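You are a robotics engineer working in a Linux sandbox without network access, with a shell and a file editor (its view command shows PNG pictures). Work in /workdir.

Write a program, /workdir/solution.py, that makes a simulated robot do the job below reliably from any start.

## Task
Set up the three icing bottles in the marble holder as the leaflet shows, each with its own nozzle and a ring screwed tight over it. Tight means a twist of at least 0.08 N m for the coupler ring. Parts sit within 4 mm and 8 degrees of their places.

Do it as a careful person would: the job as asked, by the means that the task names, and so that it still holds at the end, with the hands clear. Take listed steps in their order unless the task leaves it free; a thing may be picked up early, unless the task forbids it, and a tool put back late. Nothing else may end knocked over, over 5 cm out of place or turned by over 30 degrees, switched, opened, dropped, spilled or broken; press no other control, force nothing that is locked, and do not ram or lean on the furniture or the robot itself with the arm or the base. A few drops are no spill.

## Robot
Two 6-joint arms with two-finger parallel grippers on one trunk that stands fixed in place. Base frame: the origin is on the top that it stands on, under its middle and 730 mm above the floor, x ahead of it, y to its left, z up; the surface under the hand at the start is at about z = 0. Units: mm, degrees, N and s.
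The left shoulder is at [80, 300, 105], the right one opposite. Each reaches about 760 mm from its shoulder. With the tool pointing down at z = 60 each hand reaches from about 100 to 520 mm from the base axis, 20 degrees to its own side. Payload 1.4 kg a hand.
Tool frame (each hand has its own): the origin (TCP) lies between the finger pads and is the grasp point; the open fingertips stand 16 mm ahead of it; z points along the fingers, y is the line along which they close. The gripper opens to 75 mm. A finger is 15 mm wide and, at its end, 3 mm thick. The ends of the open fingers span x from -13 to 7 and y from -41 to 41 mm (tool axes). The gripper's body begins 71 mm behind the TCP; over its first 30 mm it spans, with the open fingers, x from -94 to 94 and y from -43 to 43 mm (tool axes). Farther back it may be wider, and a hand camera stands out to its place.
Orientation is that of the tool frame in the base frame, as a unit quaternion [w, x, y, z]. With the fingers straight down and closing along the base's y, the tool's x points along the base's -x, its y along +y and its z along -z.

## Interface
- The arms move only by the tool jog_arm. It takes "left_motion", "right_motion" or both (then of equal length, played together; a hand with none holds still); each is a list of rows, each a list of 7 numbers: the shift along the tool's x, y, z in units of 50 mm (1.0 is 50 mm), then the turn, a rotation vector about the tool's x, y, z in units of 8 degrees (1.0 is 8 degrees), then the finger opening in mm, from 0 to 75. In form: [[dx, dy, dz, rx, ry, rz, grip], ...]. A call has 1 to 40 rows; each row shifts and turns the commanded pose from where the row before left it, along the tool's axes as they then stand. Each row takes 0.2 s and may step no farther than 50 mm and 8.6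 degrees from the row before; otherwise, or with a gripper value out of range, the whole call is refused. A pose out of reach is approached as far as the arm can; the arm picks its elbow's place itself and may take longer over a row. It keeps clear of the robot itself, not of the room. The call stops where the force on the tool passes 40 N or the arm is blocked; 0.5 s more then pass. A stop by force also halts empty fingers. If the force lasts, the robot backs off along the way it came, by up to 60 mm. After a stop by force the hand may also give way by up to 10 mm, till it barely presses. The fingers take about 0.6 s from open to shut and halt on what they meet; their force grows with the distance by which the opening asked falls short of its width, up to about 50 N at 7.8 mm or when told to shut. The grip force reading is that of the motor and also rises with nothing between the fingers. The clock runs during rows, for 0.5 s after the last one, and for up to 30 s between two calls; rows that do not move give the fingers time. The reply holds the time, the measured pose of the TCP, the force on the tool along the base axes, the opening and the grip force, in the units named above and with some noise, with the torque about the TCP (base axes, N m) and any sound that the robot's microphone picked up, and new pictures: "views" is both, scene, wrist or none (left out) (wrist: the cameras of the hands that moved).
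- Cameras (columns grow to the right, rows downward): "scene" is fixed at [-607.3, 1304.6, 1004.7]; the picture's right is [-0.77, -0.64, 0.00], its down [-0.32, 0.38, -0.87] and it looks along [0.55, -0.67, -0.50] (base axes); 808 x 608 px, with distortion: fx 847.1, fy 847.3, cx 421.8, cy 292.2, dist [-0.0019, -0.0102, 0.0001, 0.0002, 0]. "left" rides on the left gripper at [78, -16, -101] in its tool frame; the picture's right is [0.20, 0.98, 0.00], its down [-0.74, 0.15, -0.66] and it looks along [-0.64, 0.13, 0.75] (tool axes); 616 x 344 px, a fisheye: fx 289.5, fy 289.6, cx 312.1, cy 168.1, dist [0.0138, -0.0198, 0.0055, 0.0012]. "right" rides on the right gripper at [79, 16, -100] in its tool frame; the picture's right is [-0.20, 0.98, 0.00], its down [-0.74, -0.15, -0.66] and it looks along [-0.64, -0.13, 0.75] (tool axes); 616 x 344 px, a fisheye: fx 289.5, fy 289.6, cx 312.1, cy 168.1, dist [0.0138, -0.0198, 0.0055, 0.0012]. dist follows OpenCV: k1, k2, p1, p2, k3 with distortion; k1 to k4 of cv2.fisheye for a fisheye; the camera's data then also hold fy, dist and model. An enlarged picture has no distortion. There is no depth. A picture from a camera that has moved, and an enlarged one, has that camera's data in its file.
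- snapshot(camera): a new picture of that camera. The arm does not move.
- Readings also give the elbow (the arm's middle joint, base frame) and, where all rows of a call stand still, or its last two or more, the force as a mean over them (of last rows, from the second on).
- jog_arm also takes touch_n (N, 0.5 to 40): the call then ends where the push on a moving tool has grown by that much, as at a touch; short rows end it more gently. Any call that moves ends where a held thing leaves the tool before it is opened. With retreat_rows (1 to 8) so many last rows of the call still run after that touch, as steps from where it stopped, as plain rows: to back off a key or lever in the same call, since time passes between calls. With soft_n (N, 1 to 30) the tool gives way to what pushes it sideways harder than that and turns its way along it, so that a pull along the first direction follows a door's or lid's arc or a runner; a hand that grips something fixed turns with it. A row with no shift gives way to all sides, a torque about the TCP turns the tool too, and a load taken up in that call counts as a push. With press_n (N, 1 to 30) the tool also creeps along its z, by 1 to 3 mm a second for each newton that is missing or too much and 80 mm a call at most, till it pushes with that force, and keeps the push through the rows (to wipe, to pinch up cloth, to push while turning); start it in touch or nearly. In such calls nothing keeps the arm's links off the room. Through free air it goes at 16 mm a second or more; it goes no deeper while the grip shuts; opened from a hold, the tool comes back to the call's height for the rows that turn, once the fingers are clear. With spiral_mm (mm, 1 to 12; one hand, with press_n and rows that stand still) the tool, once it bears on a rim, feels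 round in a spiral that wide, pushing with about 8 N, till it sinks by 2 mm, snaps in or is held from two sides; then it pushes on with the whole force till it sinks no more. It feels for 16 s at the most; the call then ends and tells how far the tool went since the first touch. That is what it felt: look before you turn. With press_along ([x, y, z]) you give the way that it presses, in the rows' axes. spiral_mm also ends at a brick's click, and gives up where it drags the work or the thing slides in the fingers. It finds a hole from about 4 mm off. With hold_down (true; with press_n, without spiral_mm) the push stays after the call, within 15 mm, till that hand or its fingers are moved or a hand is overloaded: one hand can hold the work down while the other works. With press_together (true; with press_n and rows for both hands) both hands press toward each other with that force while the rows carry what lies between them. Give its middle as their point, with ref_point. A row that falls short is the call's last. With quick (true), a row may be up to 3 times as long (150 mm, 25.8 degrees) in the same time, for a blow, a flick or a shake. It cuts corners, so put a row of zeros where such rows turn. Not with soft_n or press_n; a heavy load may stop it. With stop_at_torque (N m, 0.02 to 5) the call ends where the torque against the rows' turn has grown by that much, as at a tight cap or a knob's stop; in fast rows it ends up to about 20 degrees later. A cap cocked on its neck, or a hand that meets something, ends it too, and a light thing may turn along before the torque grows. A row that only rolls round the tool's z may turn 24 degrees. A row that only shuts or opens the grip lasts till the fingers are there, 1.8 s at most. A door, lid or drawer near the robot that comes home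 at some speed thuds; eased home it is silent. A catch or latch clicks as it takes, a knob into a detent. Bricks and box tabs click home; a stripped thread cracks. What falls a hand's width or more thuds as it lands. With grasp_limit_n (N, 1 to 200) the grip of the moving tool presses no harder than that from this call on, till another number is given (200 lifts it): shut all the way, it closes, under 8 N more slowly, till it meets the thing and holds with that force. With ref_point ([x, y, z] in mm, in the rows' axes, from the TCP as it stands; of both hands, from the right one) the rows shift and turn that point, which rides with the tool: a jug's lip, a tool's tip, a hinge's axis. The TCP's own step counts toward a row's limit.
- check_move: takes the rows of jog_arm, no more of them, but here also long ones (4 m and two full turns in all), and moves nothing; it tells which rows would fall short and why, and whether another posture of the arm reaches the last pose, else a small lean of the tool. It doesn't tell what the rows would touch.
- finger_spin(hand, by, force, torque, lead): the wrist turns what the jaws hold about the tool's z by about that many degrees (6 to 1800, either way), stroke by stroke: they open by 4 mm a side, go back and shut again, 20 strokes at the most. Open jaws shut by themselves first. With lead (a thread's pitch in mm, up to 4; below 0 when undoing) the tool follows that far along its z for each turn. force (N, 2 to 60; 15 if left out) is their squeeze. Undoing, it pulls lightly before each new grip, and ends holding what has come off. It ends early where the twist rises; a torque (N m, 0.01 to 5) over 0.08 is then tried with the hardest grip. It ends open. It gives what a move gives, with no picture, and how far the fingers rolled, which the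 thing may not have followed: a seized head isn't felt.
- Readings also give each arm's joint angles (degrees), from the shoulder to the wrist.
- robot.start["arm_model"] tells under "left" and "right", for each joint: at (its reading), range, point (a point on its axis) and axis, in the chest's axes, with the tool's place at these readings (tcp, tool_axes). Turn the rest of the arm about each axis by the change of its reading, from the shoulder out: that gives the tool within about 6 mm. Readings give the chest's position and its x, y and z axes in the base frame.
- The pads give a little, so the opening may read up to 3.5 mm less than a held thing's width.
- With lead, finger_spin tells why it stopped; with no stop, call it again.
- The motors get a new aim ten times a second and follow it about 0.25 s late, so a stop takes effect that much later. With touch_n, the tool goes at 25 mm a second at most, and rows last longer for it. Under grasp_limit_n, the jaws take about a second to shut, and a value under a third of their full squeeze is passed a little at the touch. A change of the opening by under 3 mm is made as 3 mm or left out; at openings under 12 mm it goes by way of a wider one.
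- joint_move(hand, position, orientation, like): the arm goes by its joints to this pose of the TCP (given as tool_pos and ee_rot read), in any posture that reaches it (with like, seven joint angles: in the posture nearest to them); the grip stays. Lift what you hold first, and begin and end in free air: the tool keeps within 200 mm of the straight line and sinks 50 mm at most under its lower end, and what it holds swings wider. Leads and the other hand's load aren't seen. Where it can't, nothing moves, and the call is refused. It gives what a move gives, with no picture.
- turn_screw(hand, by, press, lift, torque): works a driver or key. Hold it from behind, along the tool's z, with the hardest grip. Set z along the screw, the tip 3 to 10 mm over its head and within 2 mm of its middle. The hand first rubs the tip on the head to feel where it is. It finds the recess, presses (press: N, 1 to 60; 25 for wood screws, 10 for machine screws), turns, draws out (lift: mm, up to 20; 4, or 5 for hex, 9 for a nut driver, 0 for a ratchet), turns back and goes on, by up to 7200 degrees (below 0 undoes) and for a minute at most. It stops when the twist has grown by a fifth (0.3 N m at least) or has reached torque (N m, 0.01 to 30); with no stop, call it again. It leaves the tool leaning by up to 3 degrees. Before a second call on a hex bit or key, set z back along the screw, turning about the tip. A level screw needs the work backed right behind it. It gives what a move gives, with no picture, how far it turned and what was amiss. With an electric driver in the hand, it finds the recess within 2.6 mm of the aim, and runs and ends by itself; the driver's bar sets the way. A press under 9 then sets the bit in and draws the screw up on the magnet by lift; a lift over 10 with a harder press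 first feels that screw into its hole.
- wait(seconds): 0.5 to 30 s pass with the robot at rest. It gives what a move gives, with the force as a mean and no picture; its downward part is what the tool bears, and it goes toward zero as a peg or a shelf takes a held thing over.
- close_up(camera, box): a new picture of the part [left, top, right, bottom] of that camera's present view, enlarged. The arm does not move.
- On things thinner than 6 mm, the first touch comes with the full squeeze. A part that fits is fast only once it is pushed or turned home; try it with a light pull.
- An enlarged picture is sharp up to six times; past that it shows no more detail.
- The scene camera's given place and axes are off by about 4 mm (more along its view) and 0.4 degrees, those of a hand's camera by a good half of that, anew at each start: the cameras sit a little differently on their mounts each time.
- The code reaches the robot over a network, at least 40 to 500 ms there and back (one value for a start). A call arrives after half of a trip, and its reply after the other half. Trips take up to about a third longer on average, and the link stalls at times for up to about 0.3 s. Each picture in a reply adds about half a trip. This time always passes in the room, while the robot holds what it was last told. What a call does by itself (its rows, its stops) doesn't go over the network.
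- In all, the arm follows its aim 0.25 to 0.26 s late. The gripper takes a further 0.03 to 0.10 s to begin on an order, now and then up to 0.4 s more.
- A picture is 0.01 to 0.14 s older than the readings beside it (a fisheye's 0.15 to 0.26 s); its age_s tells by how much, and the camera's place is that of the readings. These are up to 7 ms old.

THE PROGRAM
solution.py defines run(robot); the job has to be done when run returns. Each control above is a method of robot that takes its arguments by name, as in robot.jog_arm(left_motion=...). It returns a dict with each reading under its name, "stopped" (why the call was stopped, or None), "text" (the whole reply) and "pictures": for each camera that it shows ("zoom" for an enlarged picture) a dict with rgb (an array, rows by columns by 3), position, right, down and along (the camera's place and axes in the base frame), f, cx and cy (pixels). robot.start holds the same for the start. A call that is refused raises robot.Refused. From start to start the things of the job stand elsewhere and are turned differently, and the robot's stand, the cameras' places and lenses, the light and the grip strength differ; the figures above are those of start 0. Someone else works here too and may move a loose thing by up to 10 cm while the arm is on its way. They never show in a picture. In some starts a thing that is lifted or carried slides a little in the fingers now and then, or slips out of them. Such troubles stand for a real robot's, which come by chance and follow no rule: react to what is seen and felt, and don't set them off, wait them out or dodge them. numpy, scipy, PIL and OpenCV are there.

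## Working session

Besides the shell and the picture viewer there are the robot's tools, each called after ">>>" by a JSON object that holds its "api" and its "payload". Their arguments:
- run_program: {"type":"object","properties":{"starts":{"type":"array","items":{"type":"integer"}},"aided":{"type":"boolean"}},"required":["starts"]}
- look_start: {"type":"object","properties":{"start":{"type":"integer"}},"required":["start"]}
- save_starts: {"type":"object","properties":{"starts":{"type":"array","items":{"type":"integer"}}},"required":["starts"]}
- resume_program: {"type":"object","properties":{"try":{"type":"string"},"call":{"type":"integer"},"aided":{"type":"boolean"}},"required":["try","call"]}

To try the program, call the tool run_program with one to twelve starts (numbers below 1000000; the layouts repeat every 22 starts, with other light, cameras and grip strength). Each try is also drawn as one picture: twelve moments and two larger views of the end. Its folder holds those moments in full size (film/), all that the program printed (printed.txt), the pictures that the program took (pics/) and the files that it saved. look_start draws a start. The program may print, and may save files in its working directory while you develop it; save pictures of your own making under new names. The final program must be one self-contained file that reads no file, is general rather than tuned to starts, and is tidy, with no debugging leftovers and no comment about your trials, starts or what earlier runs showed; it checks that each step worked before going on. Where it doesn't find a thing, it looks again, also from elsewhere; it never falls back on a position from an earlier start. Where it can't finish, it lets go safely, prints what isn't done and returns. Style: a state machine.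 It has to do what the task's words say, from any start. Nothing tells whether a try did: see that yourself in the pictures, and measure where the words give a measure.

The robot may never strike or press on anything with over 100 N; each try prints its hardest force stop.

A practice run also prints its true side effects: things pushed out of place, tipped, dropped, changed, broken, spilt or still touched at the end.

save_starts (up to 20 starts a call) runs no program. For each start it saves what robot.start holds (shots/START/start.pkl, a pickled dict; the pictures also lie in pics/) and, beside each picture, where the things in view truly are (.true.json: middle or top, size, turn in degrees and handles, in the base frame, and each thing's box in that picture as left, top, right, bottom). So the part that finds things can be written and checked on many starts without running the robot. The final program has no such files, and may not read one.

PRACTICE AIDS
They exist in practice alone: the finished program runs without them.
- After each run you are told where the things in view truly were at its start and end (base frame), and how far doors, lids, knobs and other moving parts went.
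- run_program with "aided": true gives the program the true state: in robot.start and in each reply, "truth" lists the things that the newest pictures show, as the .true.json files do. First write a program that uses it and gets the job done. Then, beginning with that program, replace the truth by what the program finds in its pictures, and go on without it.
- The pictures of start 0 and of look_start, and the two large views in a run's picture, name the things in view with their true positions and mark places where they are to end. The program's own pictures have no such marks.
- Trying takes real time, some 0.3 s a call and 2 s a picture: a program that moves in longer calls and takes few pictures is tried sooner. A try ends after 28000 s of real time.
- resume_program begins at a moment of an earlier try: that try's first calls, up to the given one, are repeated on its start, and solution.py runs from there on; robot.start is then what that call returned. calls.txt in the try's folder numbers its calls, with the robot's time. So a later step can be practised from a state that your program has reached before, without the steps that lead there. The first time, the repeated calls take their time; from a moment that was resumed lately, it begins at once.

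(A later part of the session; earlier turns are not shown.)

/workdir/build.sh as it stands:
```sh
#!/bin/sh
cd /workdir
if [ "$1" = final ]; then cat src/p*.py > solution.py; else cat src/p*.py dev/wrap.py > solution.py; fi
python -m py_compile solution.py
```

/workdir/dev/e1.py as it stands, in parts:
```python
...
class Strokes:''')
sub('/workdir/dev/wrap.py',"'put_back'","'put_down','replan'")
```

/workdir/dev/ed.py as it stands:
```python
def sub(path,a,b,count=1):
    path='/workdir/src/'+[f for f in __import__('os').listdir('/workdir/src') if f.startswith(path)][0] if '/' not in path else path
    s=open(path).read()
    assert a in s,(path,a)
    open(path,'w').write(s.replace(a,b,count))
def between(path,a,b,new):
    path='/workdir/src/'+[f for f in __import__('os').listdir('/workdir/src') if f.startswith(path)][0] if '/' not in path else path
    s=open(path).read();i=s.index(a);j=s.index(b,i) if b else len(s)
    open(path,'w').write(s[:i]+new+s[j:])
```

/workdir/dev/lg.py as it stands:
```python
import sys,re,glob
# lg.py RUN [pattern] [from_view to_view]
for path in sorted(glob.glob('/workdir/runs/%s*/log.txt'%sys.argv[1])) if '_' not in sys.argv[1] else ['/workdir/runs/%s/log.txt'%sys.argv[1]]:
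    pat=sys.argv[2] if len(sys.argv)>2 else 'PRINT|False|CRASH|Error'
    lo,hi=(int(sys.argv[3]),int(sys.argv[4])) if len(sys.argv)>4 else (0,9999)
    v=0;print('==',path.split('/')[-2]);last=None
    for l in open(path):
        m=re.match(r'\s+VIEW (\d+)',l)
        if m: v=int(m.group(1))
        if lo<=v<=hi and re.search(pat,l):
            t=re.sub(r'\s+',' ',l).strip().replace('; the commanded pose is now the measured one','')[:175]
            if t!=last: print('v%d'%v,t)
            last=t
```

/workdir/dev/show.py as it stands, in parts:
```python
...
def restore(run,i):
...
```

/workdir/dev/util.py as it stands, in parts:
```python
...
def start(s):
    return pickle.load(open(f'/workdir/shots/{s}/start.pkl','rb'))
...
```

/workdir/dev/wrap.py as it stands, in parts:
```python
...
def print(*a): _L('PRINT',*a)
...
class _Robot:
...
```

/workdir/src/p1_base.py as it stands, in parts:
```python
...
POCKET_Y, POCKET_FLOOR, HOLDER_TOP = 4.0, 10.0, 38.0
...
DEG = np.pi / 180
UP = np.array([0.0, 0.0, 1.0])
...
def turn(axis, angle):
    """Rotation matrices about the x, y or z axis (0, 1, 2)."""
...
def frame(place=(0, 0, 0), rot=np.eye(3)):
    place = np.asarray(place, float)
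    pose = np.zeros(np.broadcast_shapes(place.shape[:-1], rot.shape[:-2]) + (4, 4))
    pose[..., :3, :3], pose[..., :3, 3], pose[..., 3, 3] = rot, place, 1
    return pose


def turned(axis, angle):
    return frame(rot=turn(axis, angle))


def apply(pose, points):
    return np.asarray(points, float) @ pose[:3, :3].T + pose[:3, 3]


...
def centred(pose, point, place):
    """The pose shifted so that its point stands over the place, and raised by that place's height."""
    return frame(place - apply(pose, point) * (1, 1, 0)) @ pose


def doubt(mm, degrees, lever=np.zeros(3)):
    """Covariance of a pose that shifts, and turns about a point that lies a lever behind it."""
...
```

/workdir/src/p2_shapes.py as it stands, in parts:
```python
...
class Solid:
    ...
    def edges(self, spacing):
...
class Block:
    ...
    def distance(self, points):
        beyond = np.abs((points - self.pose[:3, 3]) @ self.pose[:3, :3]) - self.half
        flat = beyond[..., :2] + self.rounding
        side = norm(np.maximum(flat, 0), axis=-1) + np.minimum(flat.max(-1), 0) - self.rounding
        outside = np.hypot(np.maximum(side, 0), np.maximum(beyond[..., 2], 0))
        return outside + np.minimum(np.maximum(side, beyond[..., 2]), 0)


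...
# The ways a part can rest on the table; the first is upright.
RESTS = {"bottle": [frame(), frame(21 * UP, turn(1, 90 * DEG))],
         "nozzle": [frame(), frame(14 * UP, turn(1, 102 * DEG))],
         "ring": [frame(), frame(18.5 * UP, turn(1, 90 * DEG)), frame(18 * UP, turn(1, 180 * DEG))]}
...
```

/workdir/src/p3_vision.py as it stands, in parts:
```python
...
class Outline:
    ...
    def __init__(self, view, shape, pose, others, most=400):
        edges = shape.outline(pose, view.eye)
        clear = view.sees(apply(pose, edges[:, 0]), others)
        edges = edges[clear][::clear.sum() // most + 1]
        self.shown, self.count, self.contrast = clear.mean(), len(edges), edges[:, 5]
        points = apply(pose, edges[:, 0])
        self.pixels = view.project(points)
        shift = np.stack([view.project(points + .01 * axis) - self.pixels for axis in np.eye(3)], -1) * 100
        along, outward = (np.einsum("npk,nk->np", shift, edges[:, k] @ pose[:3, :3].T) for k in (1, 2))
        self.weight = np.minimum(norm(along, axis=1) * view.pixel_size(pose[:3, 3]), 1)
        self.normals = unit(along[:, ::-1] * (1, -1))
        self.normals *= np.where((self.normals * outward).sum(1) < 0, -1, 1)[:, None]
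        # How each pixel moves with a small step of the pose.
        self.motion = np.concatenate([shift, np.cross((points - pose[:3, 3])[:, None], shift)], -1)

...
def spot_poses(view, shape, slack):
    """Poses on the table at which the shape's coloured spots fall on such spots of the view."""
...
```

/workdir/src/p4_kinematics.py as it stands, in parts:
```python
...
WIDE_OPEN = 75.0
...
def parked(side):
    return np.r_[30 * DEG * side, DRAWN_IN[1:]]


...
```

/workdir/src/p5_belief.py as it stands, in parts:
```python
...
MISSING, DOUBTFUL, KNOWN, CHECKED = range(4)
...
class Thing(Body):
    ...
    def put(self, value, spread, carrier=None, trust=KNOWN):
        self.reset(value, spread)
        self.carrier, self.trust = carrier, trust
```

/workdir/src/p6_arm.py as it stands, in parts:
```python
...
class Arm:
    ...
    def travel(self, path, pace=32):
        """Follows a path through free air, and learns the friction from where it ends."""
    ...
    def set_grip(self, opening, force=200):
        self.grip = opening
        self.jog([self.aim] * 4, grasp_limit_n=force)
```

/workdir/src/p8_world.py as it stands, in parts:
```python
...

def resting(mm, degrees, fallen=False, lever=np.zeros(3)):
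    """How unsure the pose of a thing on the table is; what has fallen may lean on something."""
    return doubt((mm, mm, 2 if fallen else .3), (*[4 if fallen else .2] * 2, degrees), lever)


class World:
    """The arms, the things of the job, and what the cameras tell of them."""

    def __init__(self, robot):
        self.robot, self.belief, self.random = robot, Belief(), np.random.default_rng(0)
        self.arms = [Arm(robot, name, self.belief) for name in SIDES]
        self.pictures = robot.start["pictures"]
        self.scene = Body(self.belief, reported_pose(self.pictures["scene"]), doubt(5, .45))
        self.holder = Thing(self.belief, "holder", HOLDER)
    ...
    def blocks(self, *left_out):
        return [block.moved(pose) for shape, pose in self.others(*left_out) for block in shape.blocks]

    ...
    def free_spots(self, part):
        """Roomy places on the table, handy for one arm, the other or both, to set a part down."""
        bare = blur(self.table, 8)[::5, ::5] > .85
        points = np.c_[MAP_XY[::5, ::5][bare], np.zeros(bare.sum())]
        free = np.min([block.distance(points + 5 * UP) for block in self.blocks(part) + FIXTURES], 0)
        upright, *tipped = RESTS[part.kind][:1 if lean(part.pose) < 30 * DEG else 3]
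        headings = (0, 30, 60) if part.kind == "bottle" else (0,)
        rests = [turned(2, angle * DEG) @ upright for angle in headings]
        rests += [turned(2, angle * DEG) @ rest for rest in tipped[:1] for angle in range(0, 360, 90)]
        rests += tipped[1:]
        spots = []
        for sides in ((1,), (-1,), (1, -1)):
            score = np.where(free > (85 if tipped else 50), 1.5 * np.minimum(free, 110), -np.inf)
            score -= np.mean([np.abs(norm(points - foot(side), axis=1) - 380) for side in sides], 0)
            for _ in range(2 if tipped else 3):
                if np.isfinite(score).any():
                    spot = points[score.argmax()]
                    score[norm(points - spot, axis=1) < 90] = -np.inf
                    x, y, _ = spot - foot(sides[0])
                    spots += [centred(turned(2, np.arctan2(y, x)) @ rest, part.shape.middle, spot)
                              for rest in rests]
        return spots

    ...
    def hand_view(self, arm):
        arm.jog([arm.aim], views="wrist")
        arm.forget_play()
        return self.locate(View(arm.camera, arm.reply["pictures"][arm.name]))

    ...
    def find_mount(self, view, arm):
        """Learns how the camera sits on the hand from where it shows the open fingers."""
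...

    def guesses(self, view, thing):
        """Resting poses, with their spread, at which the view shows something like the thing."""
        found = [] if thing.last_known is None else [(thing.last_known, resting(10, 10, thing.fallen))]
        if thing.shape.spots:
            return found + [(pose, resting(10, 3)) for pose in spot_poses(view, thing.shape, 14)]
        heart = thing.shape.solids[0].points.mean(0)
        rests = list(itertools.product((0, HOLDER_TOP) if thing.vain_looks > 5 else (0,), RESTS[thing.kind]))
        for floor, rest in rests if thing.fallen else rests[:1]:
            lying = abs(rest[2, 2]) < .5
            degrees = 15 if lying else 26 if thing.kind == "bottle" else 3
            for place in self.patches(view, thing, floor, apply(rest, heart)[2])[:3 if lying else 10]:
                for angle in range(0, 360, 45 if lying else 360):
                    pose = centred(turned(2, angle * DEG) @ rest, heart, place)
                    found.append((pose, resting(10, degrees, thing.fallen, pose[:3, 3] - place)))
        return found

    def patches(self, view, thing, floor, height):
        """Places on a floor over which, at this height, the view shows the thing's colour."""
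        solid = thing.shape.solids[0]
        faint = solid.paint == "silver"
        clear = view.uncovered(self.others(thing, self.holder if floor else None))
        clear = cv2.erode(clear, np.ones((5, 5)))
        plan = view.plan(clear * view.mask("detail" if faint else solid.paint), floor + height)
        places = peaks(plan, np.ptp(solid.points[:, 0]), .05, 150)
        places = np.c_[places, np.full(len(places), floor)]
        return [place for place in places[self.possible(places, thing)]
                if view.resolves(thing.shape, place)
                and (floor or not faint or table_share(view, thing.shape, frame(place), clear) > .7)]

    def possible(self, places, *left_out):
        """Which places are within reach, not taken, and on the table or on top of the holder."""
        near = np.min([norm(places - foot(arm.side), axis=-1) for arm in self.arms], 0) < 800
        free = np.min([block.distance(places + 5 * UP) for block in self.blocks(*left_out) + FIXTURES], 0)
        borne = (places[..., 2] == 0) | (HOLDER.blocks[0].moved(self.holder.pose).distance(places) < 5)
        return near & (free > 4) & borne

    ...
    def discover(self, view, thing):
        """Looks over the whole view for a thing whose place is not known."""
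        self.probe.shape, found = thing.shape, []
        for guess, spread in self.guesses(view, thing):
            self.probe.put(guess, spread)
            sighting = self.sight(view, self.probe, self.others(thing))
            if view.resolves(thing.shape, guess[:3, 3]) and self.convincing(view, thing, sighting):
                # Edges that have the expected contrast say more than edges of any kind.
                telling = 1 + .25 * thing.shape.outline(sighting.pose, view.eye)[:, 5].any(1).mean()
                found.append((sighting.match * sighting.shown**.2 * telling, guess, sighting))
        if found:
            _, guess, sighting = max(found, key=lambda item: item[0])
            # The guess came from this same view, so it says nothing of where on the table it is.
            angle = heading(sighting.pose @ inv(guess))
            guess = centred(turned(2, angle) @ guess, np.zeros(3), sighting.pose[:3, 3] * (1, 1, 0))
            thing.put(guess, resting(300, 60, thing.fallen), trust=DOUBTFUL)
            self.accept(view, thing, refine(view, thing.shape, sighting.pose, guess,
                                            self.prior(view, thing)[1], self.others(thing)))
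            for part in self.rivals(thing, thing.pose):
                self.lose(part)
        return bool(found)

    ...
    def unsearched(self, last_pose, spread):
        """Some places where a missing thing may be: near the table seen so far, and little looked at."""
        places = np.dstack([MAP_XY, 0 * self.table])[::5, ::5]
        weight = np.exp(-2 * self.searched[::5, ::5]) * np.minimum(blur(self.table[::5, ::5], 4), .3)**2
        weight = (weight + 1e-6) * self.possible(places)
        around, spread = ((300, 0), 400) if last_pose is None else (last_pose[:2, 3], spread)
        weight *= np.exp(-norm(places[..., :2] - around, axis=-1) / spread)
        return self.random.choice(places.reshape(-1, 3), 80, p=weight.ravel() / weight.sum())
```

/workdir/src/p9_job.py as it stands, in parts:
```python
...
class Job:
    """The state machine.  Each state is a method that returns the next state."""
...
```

View /workdir/out/a.png

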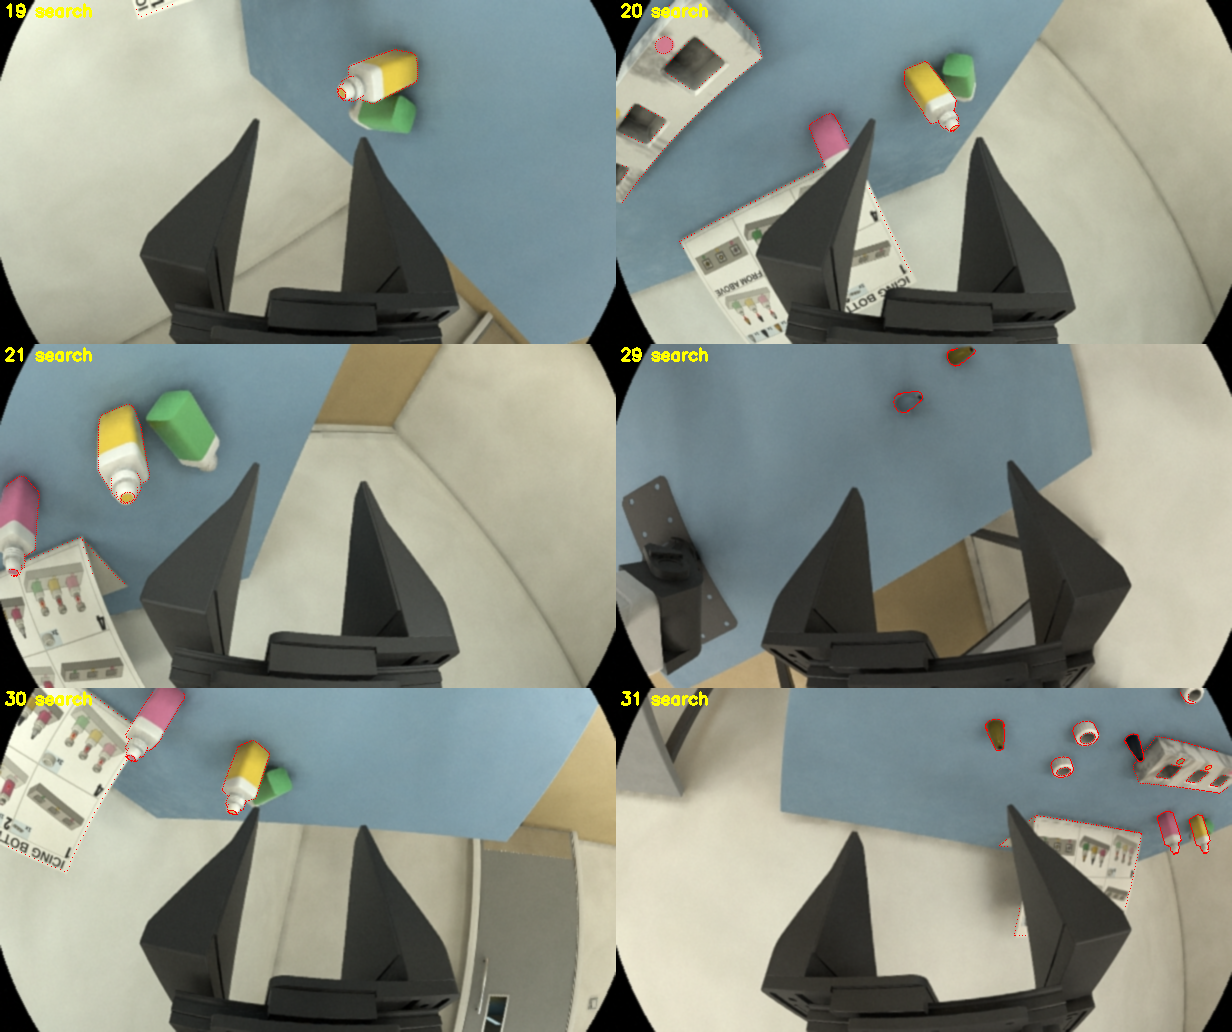

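```bash
cd /workdir/dev && export OMP_NUM_THREADS=1 && python - <<'EOF'
from ed import *
sub('p3','''        self.shown, self.count, self.contrast = clear.mean(), len(edges), edges[:, 5]''','''        self.shown, self.count, self.contrast = clear.sum() / max(len(clear), 1), len(edges), edges[:, 5]''')
between('p8','    def guesses(self, view, thing):','    def patches(','''    def rests(self, thing):
        """Floors, and ways for a thing to rest on them: the longer it is missed, the odder ones."""
        if not thing.fallen:
            return [(0, frame())]
        ways = list(RESTS[thing.kind])
        if thing.vain_looks > 12:
            for tilt, roll in self.random.uniform((15, 0), (115, 90), (3, 2)) * DEG:
                propped = turned(1, tilt) @ turned(2, roll)
                ways.append(frame(-apply(propped, thing.shape.points)[:, 2].min() * UP) @ propped)
        return itertools.product((0, HOLDER_TOP) if thing.vain_looks > 5 else (0,), ways)

    def guesses(self, view, thing):
        """Resting poses, with their spread, at which the view shows something like the thing."""
        found = [] if thing.last_known is None else [(thing.last_known, resting(10, 10, thing.fallen))]
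        if thing.shape.spots:
            return found + [(pose, resting(10, 3)) for pose in spot_poses(view, thing.shape, 14)]
        heart = thing.shape.solids[0].points.mean(0)
        for floor, rest in self.rests(thing):
            lying = abs(rest[2, 2]) < .99
            degrees = 15 if lying else 26 if thing.kind == "bottle" else 3
            for place in self.patches(view, thing, floor, apply(rest, heart)[2])[:3 if lying else 10]:
                for angle in range(0, 360, 45 if lying else 360):
                    pose = centred(turned(2, angle * DEG) @ rest, heart, place)
                    found.append((pose, resting(10, degrees, thing.fallen, pose[:3, 3] - place)))
        return found

''')
sub('p8','places[self.possible(places, thing)]','places[self.possible(places, height, thing)]')
sub('p8','''    def possible(self, places, *left_out):
        """Which places are within reach, not taken, and on the table or on top of the holder."""''','''    def possible(self, places, height, *left_out):
        """Which places are within reach, free at this height, and on the table or the holder."""''')
sub('p8','''block.distance(places + 5 * UP) for block in self.blocks(*left_out)''','''block.distance(places + height * UP) for block in self.blocks(*left_out)''')
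sub('p8','self.possible(places)','self.possible(places, 5)')
EOF
cat > t8.py <<'EOF'
from show import *
n=0
for i in range(19,80):
    w,v,d=restore('024_start64',i);w.random=np.random.default_rng(i)
    t=w.parts[2];t.fallen=True;t.vain_looks=int(sys.argv[1]);t0=time.time()
    if w.discover(v,t): print(i,t.middle,t.pose[2,:3],'%.1fs'%(time.time()-t0))
EOF
echo random only; timeout 280 python t8.py 20
python - <<'EOF'
from ed import *
sub('p2','''RESTS = {"bottle": [frame(), frame(21 * UP, turn(1, 90 * DEG))],''','''RESTS = {"bottle": [frame(), frame(21 * UP, turn(1, 90 * DEG)),
                    frame(26.5 * UP, turn(1, 90 * DEG) @ turn(2, 45 * DEG))],''')
sub('p8','''        rests += tipped[1:]
''','''        rests += tipped[1:] if part.kind == "ring" else []
''')
EOF
echo corner; timeout 280 python t8.py 2
```

```text
random only
corner
19 [409.93 667.82  26.14] [-0.69  0.72 -0.01] 3.9s
20 [410.49 668.94  26.69] [-0.69  0.72  0.  ] 2.3s
21 [408.52 667.46  24.72] [-0.71  0.7  -0.04] 5.3s
22 [408.11 668.11  25.99] [-0.69  0.73 -0.01] 2.8s
26 [407.91 667.07  25.96] [-0.71  0.7  -0.02] 3.9s
28 [409.61 666.99  25.66] [-0.67  0.74 -0.01] 2.5s
30 [408.46 670.85  26.5 ] [-0.69  0.72  0.  ] 2.5s
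32 [406.64 669.37  25.97] [-0.69  0.73 -0.01] 2.8s
36 [406.55 668.52  25.83] [-0.71  0.7  -0.02] 3.8s
42 [406.13 669.12  26.05] [-0.69  0.73 -0.01] 2.7s
46 [406.21 668.52  25.8 ] [-0.71  0.7  -0.02] 3.9s
47 [402.99 666.18  24.73] [-0.7   0.72 -0.04] 2.6s
51 [405.28 668.89  25.51] [-0.7   0.72 -0.02] 7.0s
52 [406.93 668.98  25.55] [-0.72  0.69 -0.01] 2.4s
58 [405.66 668.59  25.83] [-0.71  0.71 -0.02] 4.0s
60 [406.12 667.7   25.68] [-0.69  0.72 -0.01] 3.3s
64 [405.16 670.36  25.75] [-0.69  0.73 -0.01] 2.7s
```

```bash
cd /workdir/dev && export OMP_NUM_THREADS=1 && python - <<'EOF'
from ed import *
between('p8','def resting(','class World','''def resting(mm, degrees, askew=0.0, lever=np.zeros(3)):
    """How unsure the pose of a thing on the table is; what has fallen may lie more or less askew."""
    return doubt((mm, mm, max(2 * askew, .3)), (*[max(4 * askew, .2)] * 2, degrees), lever)


''')
between('p8','    def rests(self, thing):','    def patches(','''    def rests(self, thing):
        """Ways for a thing to rest, and how askew it may be: the longer it is missed, the odder."""
        if not thing.fallen:
            return [(frame(), 0)]
        ways = [(rest, 1) for rest in RESTS[thing.kind]]
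        if thing.vain_looks > 12:
            for tilt, roll in self.random.uniform((15, 0), (110, 90), (3, 2)) * DEG:
                propped = turned(1, tilt) @ turned(2, roll)
                ways.append((frame(-apply(propped, thing.shape.points)[:, 2].min() * UP) @ propped, 4))
        return ways

    def guesses(self, view, thing):
        """Resting poses, with their spread, at which the view shows something like the thing."""
        found = [] if thing.last_known is None else [(thing.last_known, resting(10, 10, thing.fallen))]
        if thing.shape.spots:
            return found + [(pose, resting(10, 3)) for pose in spot_poses(view, thing.shape, 14)]
        heart = thing.shape.solids[0].points.mean(0)
        floors = (0, HOLDER_TOP) if thing.fallen and thing.vain_looks > 5 else (0,)
        for floor, (rest, askew) in itertools.product(floors, self.rests(thing)):
            lying = abs(rest[2, 2]) < .99
            degrees = 15 if lying else 26 if thing.kind == "bottle" else 3
            for place in self.patches(view, thing, floor, apply(rest, heart)[2])[:3 if lying else 10]:
                for angle in range(0, 360, 45 if lying else 360):
                    pose = centred(turned(2, angle * DEG) @ rest, heart, place)
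                    found.append((pose, resting(10, degrees, askew, pose[:3, 3] - place)))
        return found

''')
sub('p8','telling, guess, sighting))','telling, guess, spread, sighting))')
sub('p8','_, guess, sighting = max(found','_, guess, spread, sighting = max(found')
sub('p8','thing.put(guess, resting(300, 60, thing.fallen), trust=DOUBTFUL)','thing.put(guess, spread + resting(300, 60), trust=DOUBTFUL)')
EOF
sed -i 's/^n=0/if len(sys.argv)>2: RESTS["bottle"].pop()/' t8.py; timeout 500 python t8.py 20 x
```

```text
(no output)
```

```bash
cd /workdir/dev && export OMP_NUM_THREADS=1 && sed -i 's/in range(19,80)/in (19,20,21,22,26,28,30,32,36,42,46,47,51,52,58)/; s/^    if w.discover(v,t): print(i,/    r=w.discover(v,t);print(i,r,/' t8.py && timeout 500 python -u t8.py 20 x
```

```text
19 True [409.32 666.91  30.02] [-0.68  0.73 -0.  ] 9.3s
20 True [414.02 673.32  23.66] [-0.74 -0.67  0.02] 7.0s
21 True [407.83 667.18  26.12] [ 0.7   0.72 -0.04] 10.7s
22 True [406.59 660.94  32.53] [ 0.72  0.69 -0.01] 14.7s
26 False [343.67 571.08 220.56] [ 0.09 -0.05  1.  ] 8.7s
28 True [414.34 702.35   1.29] [-0.73 -0.27 -0.63] 6.9s
30 True [410.31 674.22  24.36] [-0.66  0.75  0.01] 6.5s
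32 True [405.11 661.95  32.63] [ 0.72  0.69 -0.02] 13.8s
36 False [343.67 571.08 220.56] [ 0.09 -0.05  1.  ] 8.0s
42 True [405.6  666.41  28.36] [-0.67  0.74 -0.01] 16.4s
46 True [404.12 671.63  12.74] [-0.76  0.57 -0.31] 10.0s
47 True [399.07 663.12  29.22] [-0.68  0.73 -0.06] 16.3s
51 True [403.69 668.45  28.68] [-0.7   0.72 -0.03] 13.5s
52 False [343.67 571.08 220.56] [ 0.09 -0.05  1.  ] 5.1s
58 False [343.67 571.08 220.56] [ 0.09 -0.05  1.  ] 8.8s
```

```bash
cd /workdir && ./build.sh
```

```text
(no output)
```

>>> {"api": "resume_program", "payload": {"try": "024_start64", "call": 46, "aided": true}}

```text
start 64: the program crashed; ended at 111 s after 0 calls; force stops 0; side effects: none; picture: runs/025_start64/film.png
truly, at the start (base frame, mm): marble bottle holder middle [327.0, 210.0, 19.0], turned -60.0 degrees; pink icing bottle middle [479.0, 433.0, 56.0], turned 22.0 degrees; silver star nozzle middle [404.0, -227.0, 21.0], turned -40.0 degrees; yellow icing bottle middle [408.0, 577.0, 56.0], turned -72.0 degrees; black round nozzle middle [397.0, 34.0, 21.0], turned 91.0 degrees; green icing bottle middle [384.0, 655.0, 56.0], turned -95.0 degrees; gold fluted nozzle middle [512.0, -174.0, 21.0], turned 128.0 degrees; coupler ring middle [440.0, -54.0, 9.0], turned 126.0 degrees; coupler ring middle [521.0, -18.0, 9.0], turned -21.0 degrees; coupler ring middle [260.0, 1.0, 9.0], turned 112.0 degrees
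truly, at the end (base frame, mm): marble bottle holder middle [327.0, 210.0, 19.0], turned -60.0 degrees; pink icing bottle middle [479.0, 433.0, 56.0], turned 22.0 degrees; silver star nozzle middle [404.0, -227.0, 21.0], turned -40.0 degrees; yellow icing bottle middle [408.0, 577.0, 56.0], turned -72.0 degrees; black round nozzle middle [397.0, 34.0, 21.0], turned 91.0 degrees; green icing bottle middle [419.0, 657.0, 27.0], turned -56.0 degrees; gold fluted nozzle middle [512.0, -174.0, 21.0], turned 128.0 degrees; coupler ring middle [440.0, -54.0, 9.0], turned 126.0 degrees; coupler ring middle [521.0, -18.0, 9.0], turned -21.0 degrees; coupler ring middle [260.0, 1.0, 9.0], turned 112.0 degrees
Traceback (most recent call last):
  File "solution.py", line 2075, in run
    j=Job(_Robot(robot))
  File "solution.py", line 1570, in __init__
    self.robot, self.world = robot, World(robot)
                                    ~~~~~^^^^^^^
  File "solution.py", line 1247, in __init__
    self.scene = Body(self.belief, reported_pose(self.pictures["scene"]), doubt(5, .45))
                                                 ~~~~~~~~~~~~~^^^^^^^^^
KeyError: 'scene'
```

>>> {"api": "run_program", "payload": {"starts": [64,69,70,71,72,73], "aided": true}}

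```text
start 64: the program ran to its end; ended at 988 s after 401 calls; force stops 0; side effects: none; picture: runs/026_start64/film.png
truly, at the start (base frame, mm): marble bottle holder middle [327.0, 210.0, 19.0], turned -60.0 degrees; pink icing bottle middle [479.0, 433.0, 56.0], turned 22.0 degrees; silver star nozzle middle [404.0, -227.0, 21.0], turned -40.0 degrees; yellow icing bottle middle [408.0, 577.0, 56.0], turned -72.0 degrees; black round nozzle middle [397.0, 34.0, 21.0], turned 91.0 degrees; green icing bottle middle [384.0, 655.0, 56.0], turned -95.0 degrees; gold fluted nozzle middle [512.0, -174.0, 21.0], turned 128.0 degrees; coupler ring middle [440.0, -54.0, 9.0], turned 126.0 degrees; coupler ring middle [521.0, -18.0, 9.0], turned -21.0 degrees; coupler ring middle [260.0, 1.0, 9.0], turned 112.0 degrees
truly, at the end (base frame, mm): marble bottle holder middle [327.0, 210.0, 19.0], turned -60.0 degrees; pink icing bottle middle [286.0, 290.0, 66.0], turned 27.0 degrees; silver star nozzle middle [286.0, 289.0, 133.0], turned 28.0 degrees; yellow icing bottle middle [331.0, 212.0, 66.0], turned -154.0 degrees; black round nozzle middle [330.0, 212.0, 133.0], turned 121.0 degrees; green icing bottle middle [376.0, 134.0, 66.0], turned 117.0 degrees; gold fluted nozzle middle [376.0, 133.0, 133.0], turned 167.0 degrees; coupler ring middle [331.0, 212.0, 109.0], turned 142.0 degrees; coupler ring middle [286.0, 290.0, 109.0], turned 11.0 degrees; coupler ring middle [376.0, 134.0, 109.0], turned 132.0 degrees
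tight 3 setbacks 0

start 69: the program ran to its end; ended at 824 s after 351 calls; force stops 0; side effects: none; picture: runs/026_start69/film.png
truly, at the start (base frame, mm): marble bottle holder middle [298.0, 51.0, 19.0], turned -43.0 degrees; pink icing bottle middle [641.0, 208.0, 56.0], turned -136.0 degrees; silver star nozzle middle [128.0, 72.0, 21.0], turned -74.0 degrees; yellow icing bottle middle [434.0, 219.0, 56.0], turned 139.0 degrees; black round nozzle middle [182.0, 45.0, 21.0], turned -53.0 degrees; green icing bottle middle [476.0, 113.0, 56.0], turned 131.0 degrees; gold fluted nozzle middle [331.0, -150.0, 21.0], turned 138.0 degrees; coupler ring middle [88.0, -39.0, 9.0], turned 179.0 degrees; coupler ring middle [229.0, -133.0, 9.0], turned -119.0 degrees; coupler ring middle [244.0, -57.0, 9.0], turned -132.0 degrees; leaflet middle [602.0, -66.0, 133.0], turned -142.0 degrees
truly, at the end (base frame, mm): marble bottle holder middle [298.0, 51.0, 19.0], turned -43.0 degrees; pink icing bottle middle [235.0, 116.0, 66.0], turned -136.0 degrees; silver star nozzle middle [235.0, 116.0, 133.0], turned -47.0 degrees; yellow icing bottle middle [301.0, 54.0, 66.0], turned 134.0 degrees; black round nozzle middle [301.0, 54.0, 133.0], turned -51.0 degrees; green icing bottle middle [367.0, -7.0, 66.0], turned 134.0 degrees; gold fluted nozzle middle [367.0, -7.0, 133.0], turned -168.0 degrees; coupler ring middle [235.0, 116.0, 109.0], turned 90.0 degrees; coupler ring middle [367.0, -7.0, 109.0], turned -121.0 degrees; coupler ring middle [301.0, 54.0, 109.0], turned -121.0 degrees
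tight 3 setbacks 0

start 70: the program ran to its end; ended at 1112 s after 522 calls; force stops 0; side effects: none; picture: runs/026_start70/film.png
truly, at the start (base frame, mm): marble bottle holder middle [381.0, 84.0, 19.0], turned -42.0 degrees; pink icing bottle middle [646.0, 405.0, 56.0], turned 148.0 degrees; silver star nozzle middle [410.0, -65.0, 21.0], turned 36.0 degrees; yellow icing bottle middle [704.0, 217.0, 56.0], turned -84.0 degrees; black round nozzle middle [442.0, 230.0, 21.0], turned 47.0 degrees; green icing bottle middle [610.0, 310.0, 56.0], turned -151.0 degrees; gold fluted nozzle middle [313.0, -81.0, 21.0], turned 2.0 degrees; coupler ring middle [486.0, 167.0, 9.0], turned 106.0 degrees; coupler ring middle [147.0, -200.0, 9.0], turned -38.0 degrees; coupler ring middle [251.0, 78.0, 9.0], turned -13.0 degrees; leaflet middle [630.0, -102.0, 133.0], turned -122.0 degrees
truly, at the end (base frame, mm): marble bottle holder middle [381.0, 84.0, 19.0], turned -42.0 degrees; pink icing bottle middle [316.0, 147.0, 66.0], turned 135.0 degrees; silver star nozzle middle [317.0, 147.0, 133.0], turned 60.0 degrees; yellow icing bottle middle [383.0, 87.0, 66.0], turned -135.0 degrees; black round nozzle middle [384.0, 87.0, 133.0], turned 28.0 degrees; green icing bottle middle [450.0, 27.0, 66.0], turned 45.0 degrees; gold fluted nozzle middle [450.0, 26.0, 133.0], turned 31.0 degrees; coupler ring middle [450.0, 27.0, 109.0], turned 105.0 degrees; coupler ring middle [316.0, 147.0, 109.0], turned -30.0 degrees; coupler ring middle [383.0, 87.0, 109.0], turned -30.0 degrees
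tight 3 setbacks 0

start 71: the program ran to its end; ended at 798 s after 362 calls; force stops 0; side effects: none; picture: runs/026_start71/film.png
truly, at the start (base frame, mm): marble bottle holder middle [310.0, 210.0, 19.0], turned 158.0 degrees; pink icing bottle middle [279.0, 363.0, 56.0], turned -111.0 degrees; silver star nozzle middle [383.0, -265.0, 21.0], turned -4.0 degrees; yellow icing bottle middle [488.0, 417.0, 56.0], turned -160.0 degrees; black round nozzle middle [515.0, -99.0, 21.0], turned 165.0 degrees; green icing bottle middle [256.0, 532.0, 56.0], turned 137.0 degrees; gold fluted nozzle middle [420.0, 40.0, 21.0], turned 155.0 degrees; coupler ring middle [407.0, -154.0, 9.0], turned 162.0 degrees; coupler ring middle [448.0, -24.0, 9.0], turned -89.0 degrees; coupler ring middle [248.0, 60.0, 9.0], turned -41.0 degrees; leaflet middle [723.0, 3.0, 133.0], turned -77.0 degrees
truly, at the end (base frame, mm): marble bottle holder middle [310.0, 210.0, 19.0], turned 158.0 degrees; pink icing bottle middle [392.0, 172.0, 66.0], turned -116.0 degrees; silver star nozzle middle [393.0, 172.0, 133.0], turned 41.0 degrees; yellow icing bottle middle [309.0, 206.0, 66.0], turned 155.0 degrees; black round nozzle middle [309.0, 206.0, 133.0], turned -172.0 degrees; green icing bottle middle [226.0, 241.0, 66.0], turned 64.0 degrees; gold fluted nozzle middle [226.0, 241.0, 133.0], turned 158.0 degrees; coupler ring middle [226.0, 241.0, 109.0], turned -161.0 degrees; coupler ring middle [309.0, 206.0, 109.0], turned -69.0 degrees; coupler ring middle [392.0, 172.0, 109.0], turned -13.0 degrees
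tight 3 setbacks 0

start 72: the program ran to its end; ended at 900 s after 406 calls; force stops 0; side effects: none; picture: runs/026_start72/film.png
truly, at the start (base frame, mm): marble bottle holder middle [360.0, 174.0, 19.0], turned 71.0 degrees; pink icing bottle middle [422.0, 494.0, 56.0], turned -145.0 degrees; silver star nozzle middle [426.0, -131.0, 21.0], turned -148.0 degrees; yellow icing bottle middle [380.0, 397.0, 56.0], turned 157.0 degrees; black round nozzle middle [483.0, 102.0, 21.0], turned -41.0 degrees; green icing bottle middle [558.0, 351.0, 56.0], turned -57.0 degrees; gold fluted nozzle middle [339.0, -242.0, 21.0], turned -177.0 degrees; coupler ring middle [360.0, -42.0, 9.0], turned -3.0 degrees; coupler ring middle [456.0, -195.0, 9.0], turned -36.0 degrees; coupler ring middle [304.0, -86.0, 9.0], turned -164.0 degrees; leaflet middle [741.0, 81.0, 133.0], turned -93.0 degrees
truly, at the end (base frame, mm): marble bottle holder middle [360.0, 174.0, 19.0], turned 71.0 degrees; pink icing bottle middle [326.0, 90.0, 66.0], turned 158.0 degrees; silver star nozzle middle [326.0, 90.0, 133.0], turned -128.0 degrees; yellow icing bottle middle [356.0, 175.0, 66.0], turned 158.0 degrees; black round nozzle middle [356.0, 175.0, 133.0], turned -77.0 degrees; green icing bottle middle [386.0, 260.0, 66.0], turned -112.0 degrees; gold fluted nozzle middle [386.0, 260.0, 133.0], turned -129.0 degrees; coupler ring middle [326.0, 90.0, 109.0], turned 7.0 degrees; coupler ring middle [356.0, 175.0, 109.0], turned 5.0 degrees; coupler ring middle [386.0, 260.0, 109.0], turned -111.0 degrees
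tight 3 setbacks 0

start 73: the program ran to its end; ended at 923 s after 408 calls; force stops 0; side effects: none; picture: runs/026_start73/film.png
truly, at the start (base frame, mm): marble bottle holder middle [441.0, 92.0, 19.0], turned -132.0 degrees; pink icing bottle middle [402.0, 232.0, 56.0], turned -5.0 degrees; silver star nozzle middle [336.0, 267.0, 21.0], turned -11.0 degrees; yellow icing bottle middle [622.0, 105.0, 56.0], turned -83.0 degrees; black round nozzle middle [442.0, -51.0, 21.0], turned -56.0 degrees; green icing bottle middle [559.0, 363.0, 56.0], turned 83.0 degrees; gold fluted nozzle middle [259.0, -31.0, 21.0], turned 136.0 degrees; coupler ring middle [324.0, -50.0, 9.0], turned 150.0 degrees; coupler ring middle [288.0, -248.0, 9.0], turned -153.0 degrees; coupler ring middle [172.0, 3.0, 9.0], turned 3.0 degrees; leaflet middle [731.0, -33.0, 133.0], turned -136.0 degrees
truly, at the end (base frame, mm): marble bottle holder middle [441.0, 93.0, 19.0], turned -132.0 degrees; pink icing bottle middle [504.0, 157.0, 66.0], turned -44.0 degrees; silver star nozzle middle [504.0, 157.0, 133.0], turned -27.0 degrees; yellow icing bottle middle [444.0, 90.0, 66.0], turned -135.0 degrees; black round nozzle middle [443.0, 90.0, 133.0], turned -55.0 degrees; green icing bottle middle [384.0, 23.0, 66.0], turned 45.0 degrees; gold fluted nozzle middle [384.0, 22.0, 133.0], turned 150.0 degrees; coupler ring middle [384.0, 23.0, 109.0], turned 164.0 degrees; coupler ring middle [444.0, 90.0, 109.0], turned -120.0 degrees; coupler ring middle [504.0, 157.0, 109.0], turned 61.0 degrees
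tight 3 setbacks 0
```

```bash
cd /workdir/dev; python lg.py 026 'PRINT|CRASH|Error' | cut -c1-150 | uniq -f1 | head -60; python lg.py 026_start64 'STATE (approach|carry)' 12 60 | cut -c1-150
```

```text
== 026_start64
v18 PRINT Setback in carry: the left arm was stopped: stopped in row 13 (left hand): the held thing left the tool
v23 PRINT Setback in carry: the left arm was stopped: stopped in row 10 (left hand): the held thing left the tool
== 026_start69
== 026_start70
v17 PRINT Setback in carry: the left arm was stopped: stopped in row 6 (left hand): the held thing left the tool
v30 PRINT Setback in carry: the left arm was stopped: stopped in row 7 (left hand): the held thing left the tool
v35 PRINT Setback in carry: the left arm was stopped: stopped in row 5 (left hand): the held thing left the tool
== 026_start71
== 026_start72
== 026_start73
v83 PRINT Setback in approach: the ring is not where it was
== 026_start64
v15 STATE approach call 28 cpu 18 green bottle left tilt 20 w42 cost 0.4 -> green [375.1 140.7 9.7]
v18 STATE carry call 39 cpu 20 green bottle left tilt 20 w42 cost 0.4 -> green [375.1 140.7 9.7]
v20 STATE approach call 47 cpu 26 green bottle left tilt 20 w42 cost 0.1 -> green [374.7 140.9 9.7]
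v23 STATE carry call 57 cpu 28 green bottle left tilt 20 w42 cost 0.1 -> green [374.7 140.9 9.7]
v28 STATE approach call 73 cpu 46 green bottle left tilt 10 w42 cost 0.1 -> green [374.4 140.9 9.7]
v31 STATE carry call 83 cpu 48 green bottle left tilt 10 w42 cost 0.1 -> green [374.4 140.9 9.7]
v34 STATE approach call 95 cpu 49 yellow bottle left tilt 20 w42 cost 0.2 -> yellow [327.6 218. 10.2]
v37 STATE carry call 106 cpu 50 yellow bottle left tilt 20 w42 cost 0.2 -> yellow [327.6 218. 10.2]
v40 STATE approach call 117 cpu 52 pink bottle left tilt 20 w42 cost 0.1 -> pink [281.4 294.9 10.6]
v43 STATE carry call 128 cpu 53 pink bottle left tilt 20 w42 cost 0.1 -> pink [281.4 294.9 10.6]
v46 STATE approach call 137 cpu 55 gold nozzle right tilt 30 w25 cost 0.8 -> green [375.4 140.9 111.7]
v49 STATE carry call 151 cpu 56 gold nozzle right tilt 30 w25 cost 0.8 -> green [375.4 140.9 111.7]
v53 STATE approach call 169 cpu 58 black nozzle left tilt 20 w25 cost 0.0 -> yellow [328. 217.6 112.2]
v56 STATE carry call 180 cpu 60 black nozzle left tilt 20 w25 cost 0.0 -> yellow [328. 217.6 112.2]
v59 STATE approach call 188 cpu 62 silver nozzle left tilt 38 w25 cost 1.1 -> pink [282.2 295.4 112.6]
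```

```bash
cd /workdir/dev && grep -m3 'VIEW.*scene' <(sed -n '/Setback in carry/,$p' ../runs/024_start64/log.txt); python - <<'EOF'
from ed import *
sub('/workdir/dev/wrap.py','''    j=Job(_Robot(robot))
''','''    resumed=robot.start['clock']>1
    if resumed: robot.start={**robot.wait(seconds=.5),'pictures':robot.snapshot(camera='scene')['pictures']}
    j=Job(_Robot(robot))
    if resumed:
        def raise_hands():
            for arm in j.world.arms:
                arm.set_grip(WIDE_OPEN);arm.travel([parked(arm.side)]);j.world.find_mount(j.world.hand_view(arm),arm)
            for p in j.world.parts: p.fallen=True
            return j.search
        j.raise_hands=raise_hands
''')
EOF
cd .. && ./build.sh
```

```text
  VIEW 22 call 52 scene
  VIEW 23 call 53 scene
  VIEW 24 call 54 scene
```

>>> {"api": "resume_program", "payload": {"try": "024_start64", "call": 46, "aided": true}}

```text
start 64: the program ran to its end; ended at 1311 s after 480 calls; force stops 0; side effects: none; picture: runs/027_start64/film.png
truly, at the start (base frame, mm): marble bottle holder middle [327.0, 210.0, 19.0], turned -60.0 degrees; pink icing bottle middle [479.0, 433.0, 56.0], turned 22.0 degrees; silver star nozzle middle [404.0, -227.0, 21.0], turned -40.0 degrees; yellow icing bottle middle [408.0, 577.0, 56.0], turned -72.0 degrees; black round nozzle middle [397.0, 34.0, 21.0], turned 91.0 degrees; green icing bottle middle [384.0, 655.0, 56.0], turned -95.0 degrees; gold fluted nozzle middle [512.0, -174.0, 21.0], turned 128.0 degrees; coupler ring middle [440.0, -54.0, 9.0], turned 126.0 degrees; coupler ring middle [521.0, -18.0, 9.0], turned -21.0 degrees; coupler ring middle [260.0, 1.0, 9.0], turned 112.0 degrees
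truly, at the end (base frame, mm): marble bottle holder middle [327.0, 210.0, 19.0], turned -60.0 degrees; pink icing bottle middle [286.0, 290.0, 66.0], turned 27.0 degrees; silver star nozzle middle [286.0, 289.0, 133.0], turned 4.0 degrees; yellow icing bottle middle [331.0, 211.0, 66.0], turned -153.0 degrees; black round nozzle middle [331.0, 211.0, 133.0], turned 103.0 degrees; green icing bottle middle [375.0, 134.0, 66.0], turned -153.0 degrees; gold fluted nozzle middle [375.0, 134.0, 133.0], turned 179.0 degrees; coupler ring middle [331.0, 211.0, 109.0], turned 147.0 degrees; coupler ring middle [286.0, 290.0, 109.0], turned -19.0 degrees; coupler ring middle [375.0, 134.0, 109.0], turned 133.0 degrees
tight 3 setbacks 0
```

```bash
cd /workdir/dev && python lg.py 027_start64 'PRINT|CRASH|Error|STATE (approach|carry).*green b|green bottle H' | cut -c1-150 | head -40
```

```text
== 027_start64
v19 STATE approach call 46 cpu 61 green bottle left tilt 120 w26 cost 26.4 -> None [-60.2 665.4 21. ]
v22 OBS green bottle H True m0.97 s0.64 p1.00 z0.6 d63 [-12.2 11. 0.3] y-43 lean 91/91
v22 STATE carry call 61 cpu 62 green bottle left tilt 120 w26 cost 26.4 -> None [-60.2 665.4 21. ]
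v23 OBS green bottle H True m0.95 s0.64 p1.00 z0.9 d63 [-15.3 5.3 4.9] y-1 lean 90/89
v24 OBS green bottle H True m0.95 s0.64 p1.00 z1.0 d63 [-16.4 4.8 5.2] y2 lean 90/89
v25 STATE approach call 74 cpu 64 green bottle left tilt 55 w42 cost 5.2 -> green [375.1 142.7 9.4]
v28 OBS green bottle H True m0.91 s0.87 p0.97 z1.0 d143 [-14.5 2.7 3. ] y1 lean 90/90
v28 STATE carry call 84 cpu 65 green bottle left tilt 55 w42 cost 5.2 -> green [375.1 142.7 9.4]
v29 OBS green bottle H True m0.87 s0.87 p1.00 z1.3 d141 [ 0.2 8.1 -0.8] y2 lean 3/3
v30 OBS green bottle H True m0.89 s0.87 p1.00 z1.2 d141 [-0.1 8.1 -0.1] y1 lean 1/1
v31 OBS green bottle H True m0.88 s0.87 p1.00 z1.2 d141 [ 0.8 7.7 -0.1] y1 lean 1/0
v32 OBS green bottle H True m0.79 s0.61 p1.00 z0.5 d162 [-0.5 7.7 -0.8] y1 lean 1/0
v40 PRINT Setback in grasp: the left arm was stopped: stopped in row 6 (left hand): the held thing left the tool
v71 PRINT Setback in verify: the ring does not sit in its place
v93 PRINT Setback in carry: the left arm was stopped: stopped in row 7 (left hand): the held thing left the tool
```

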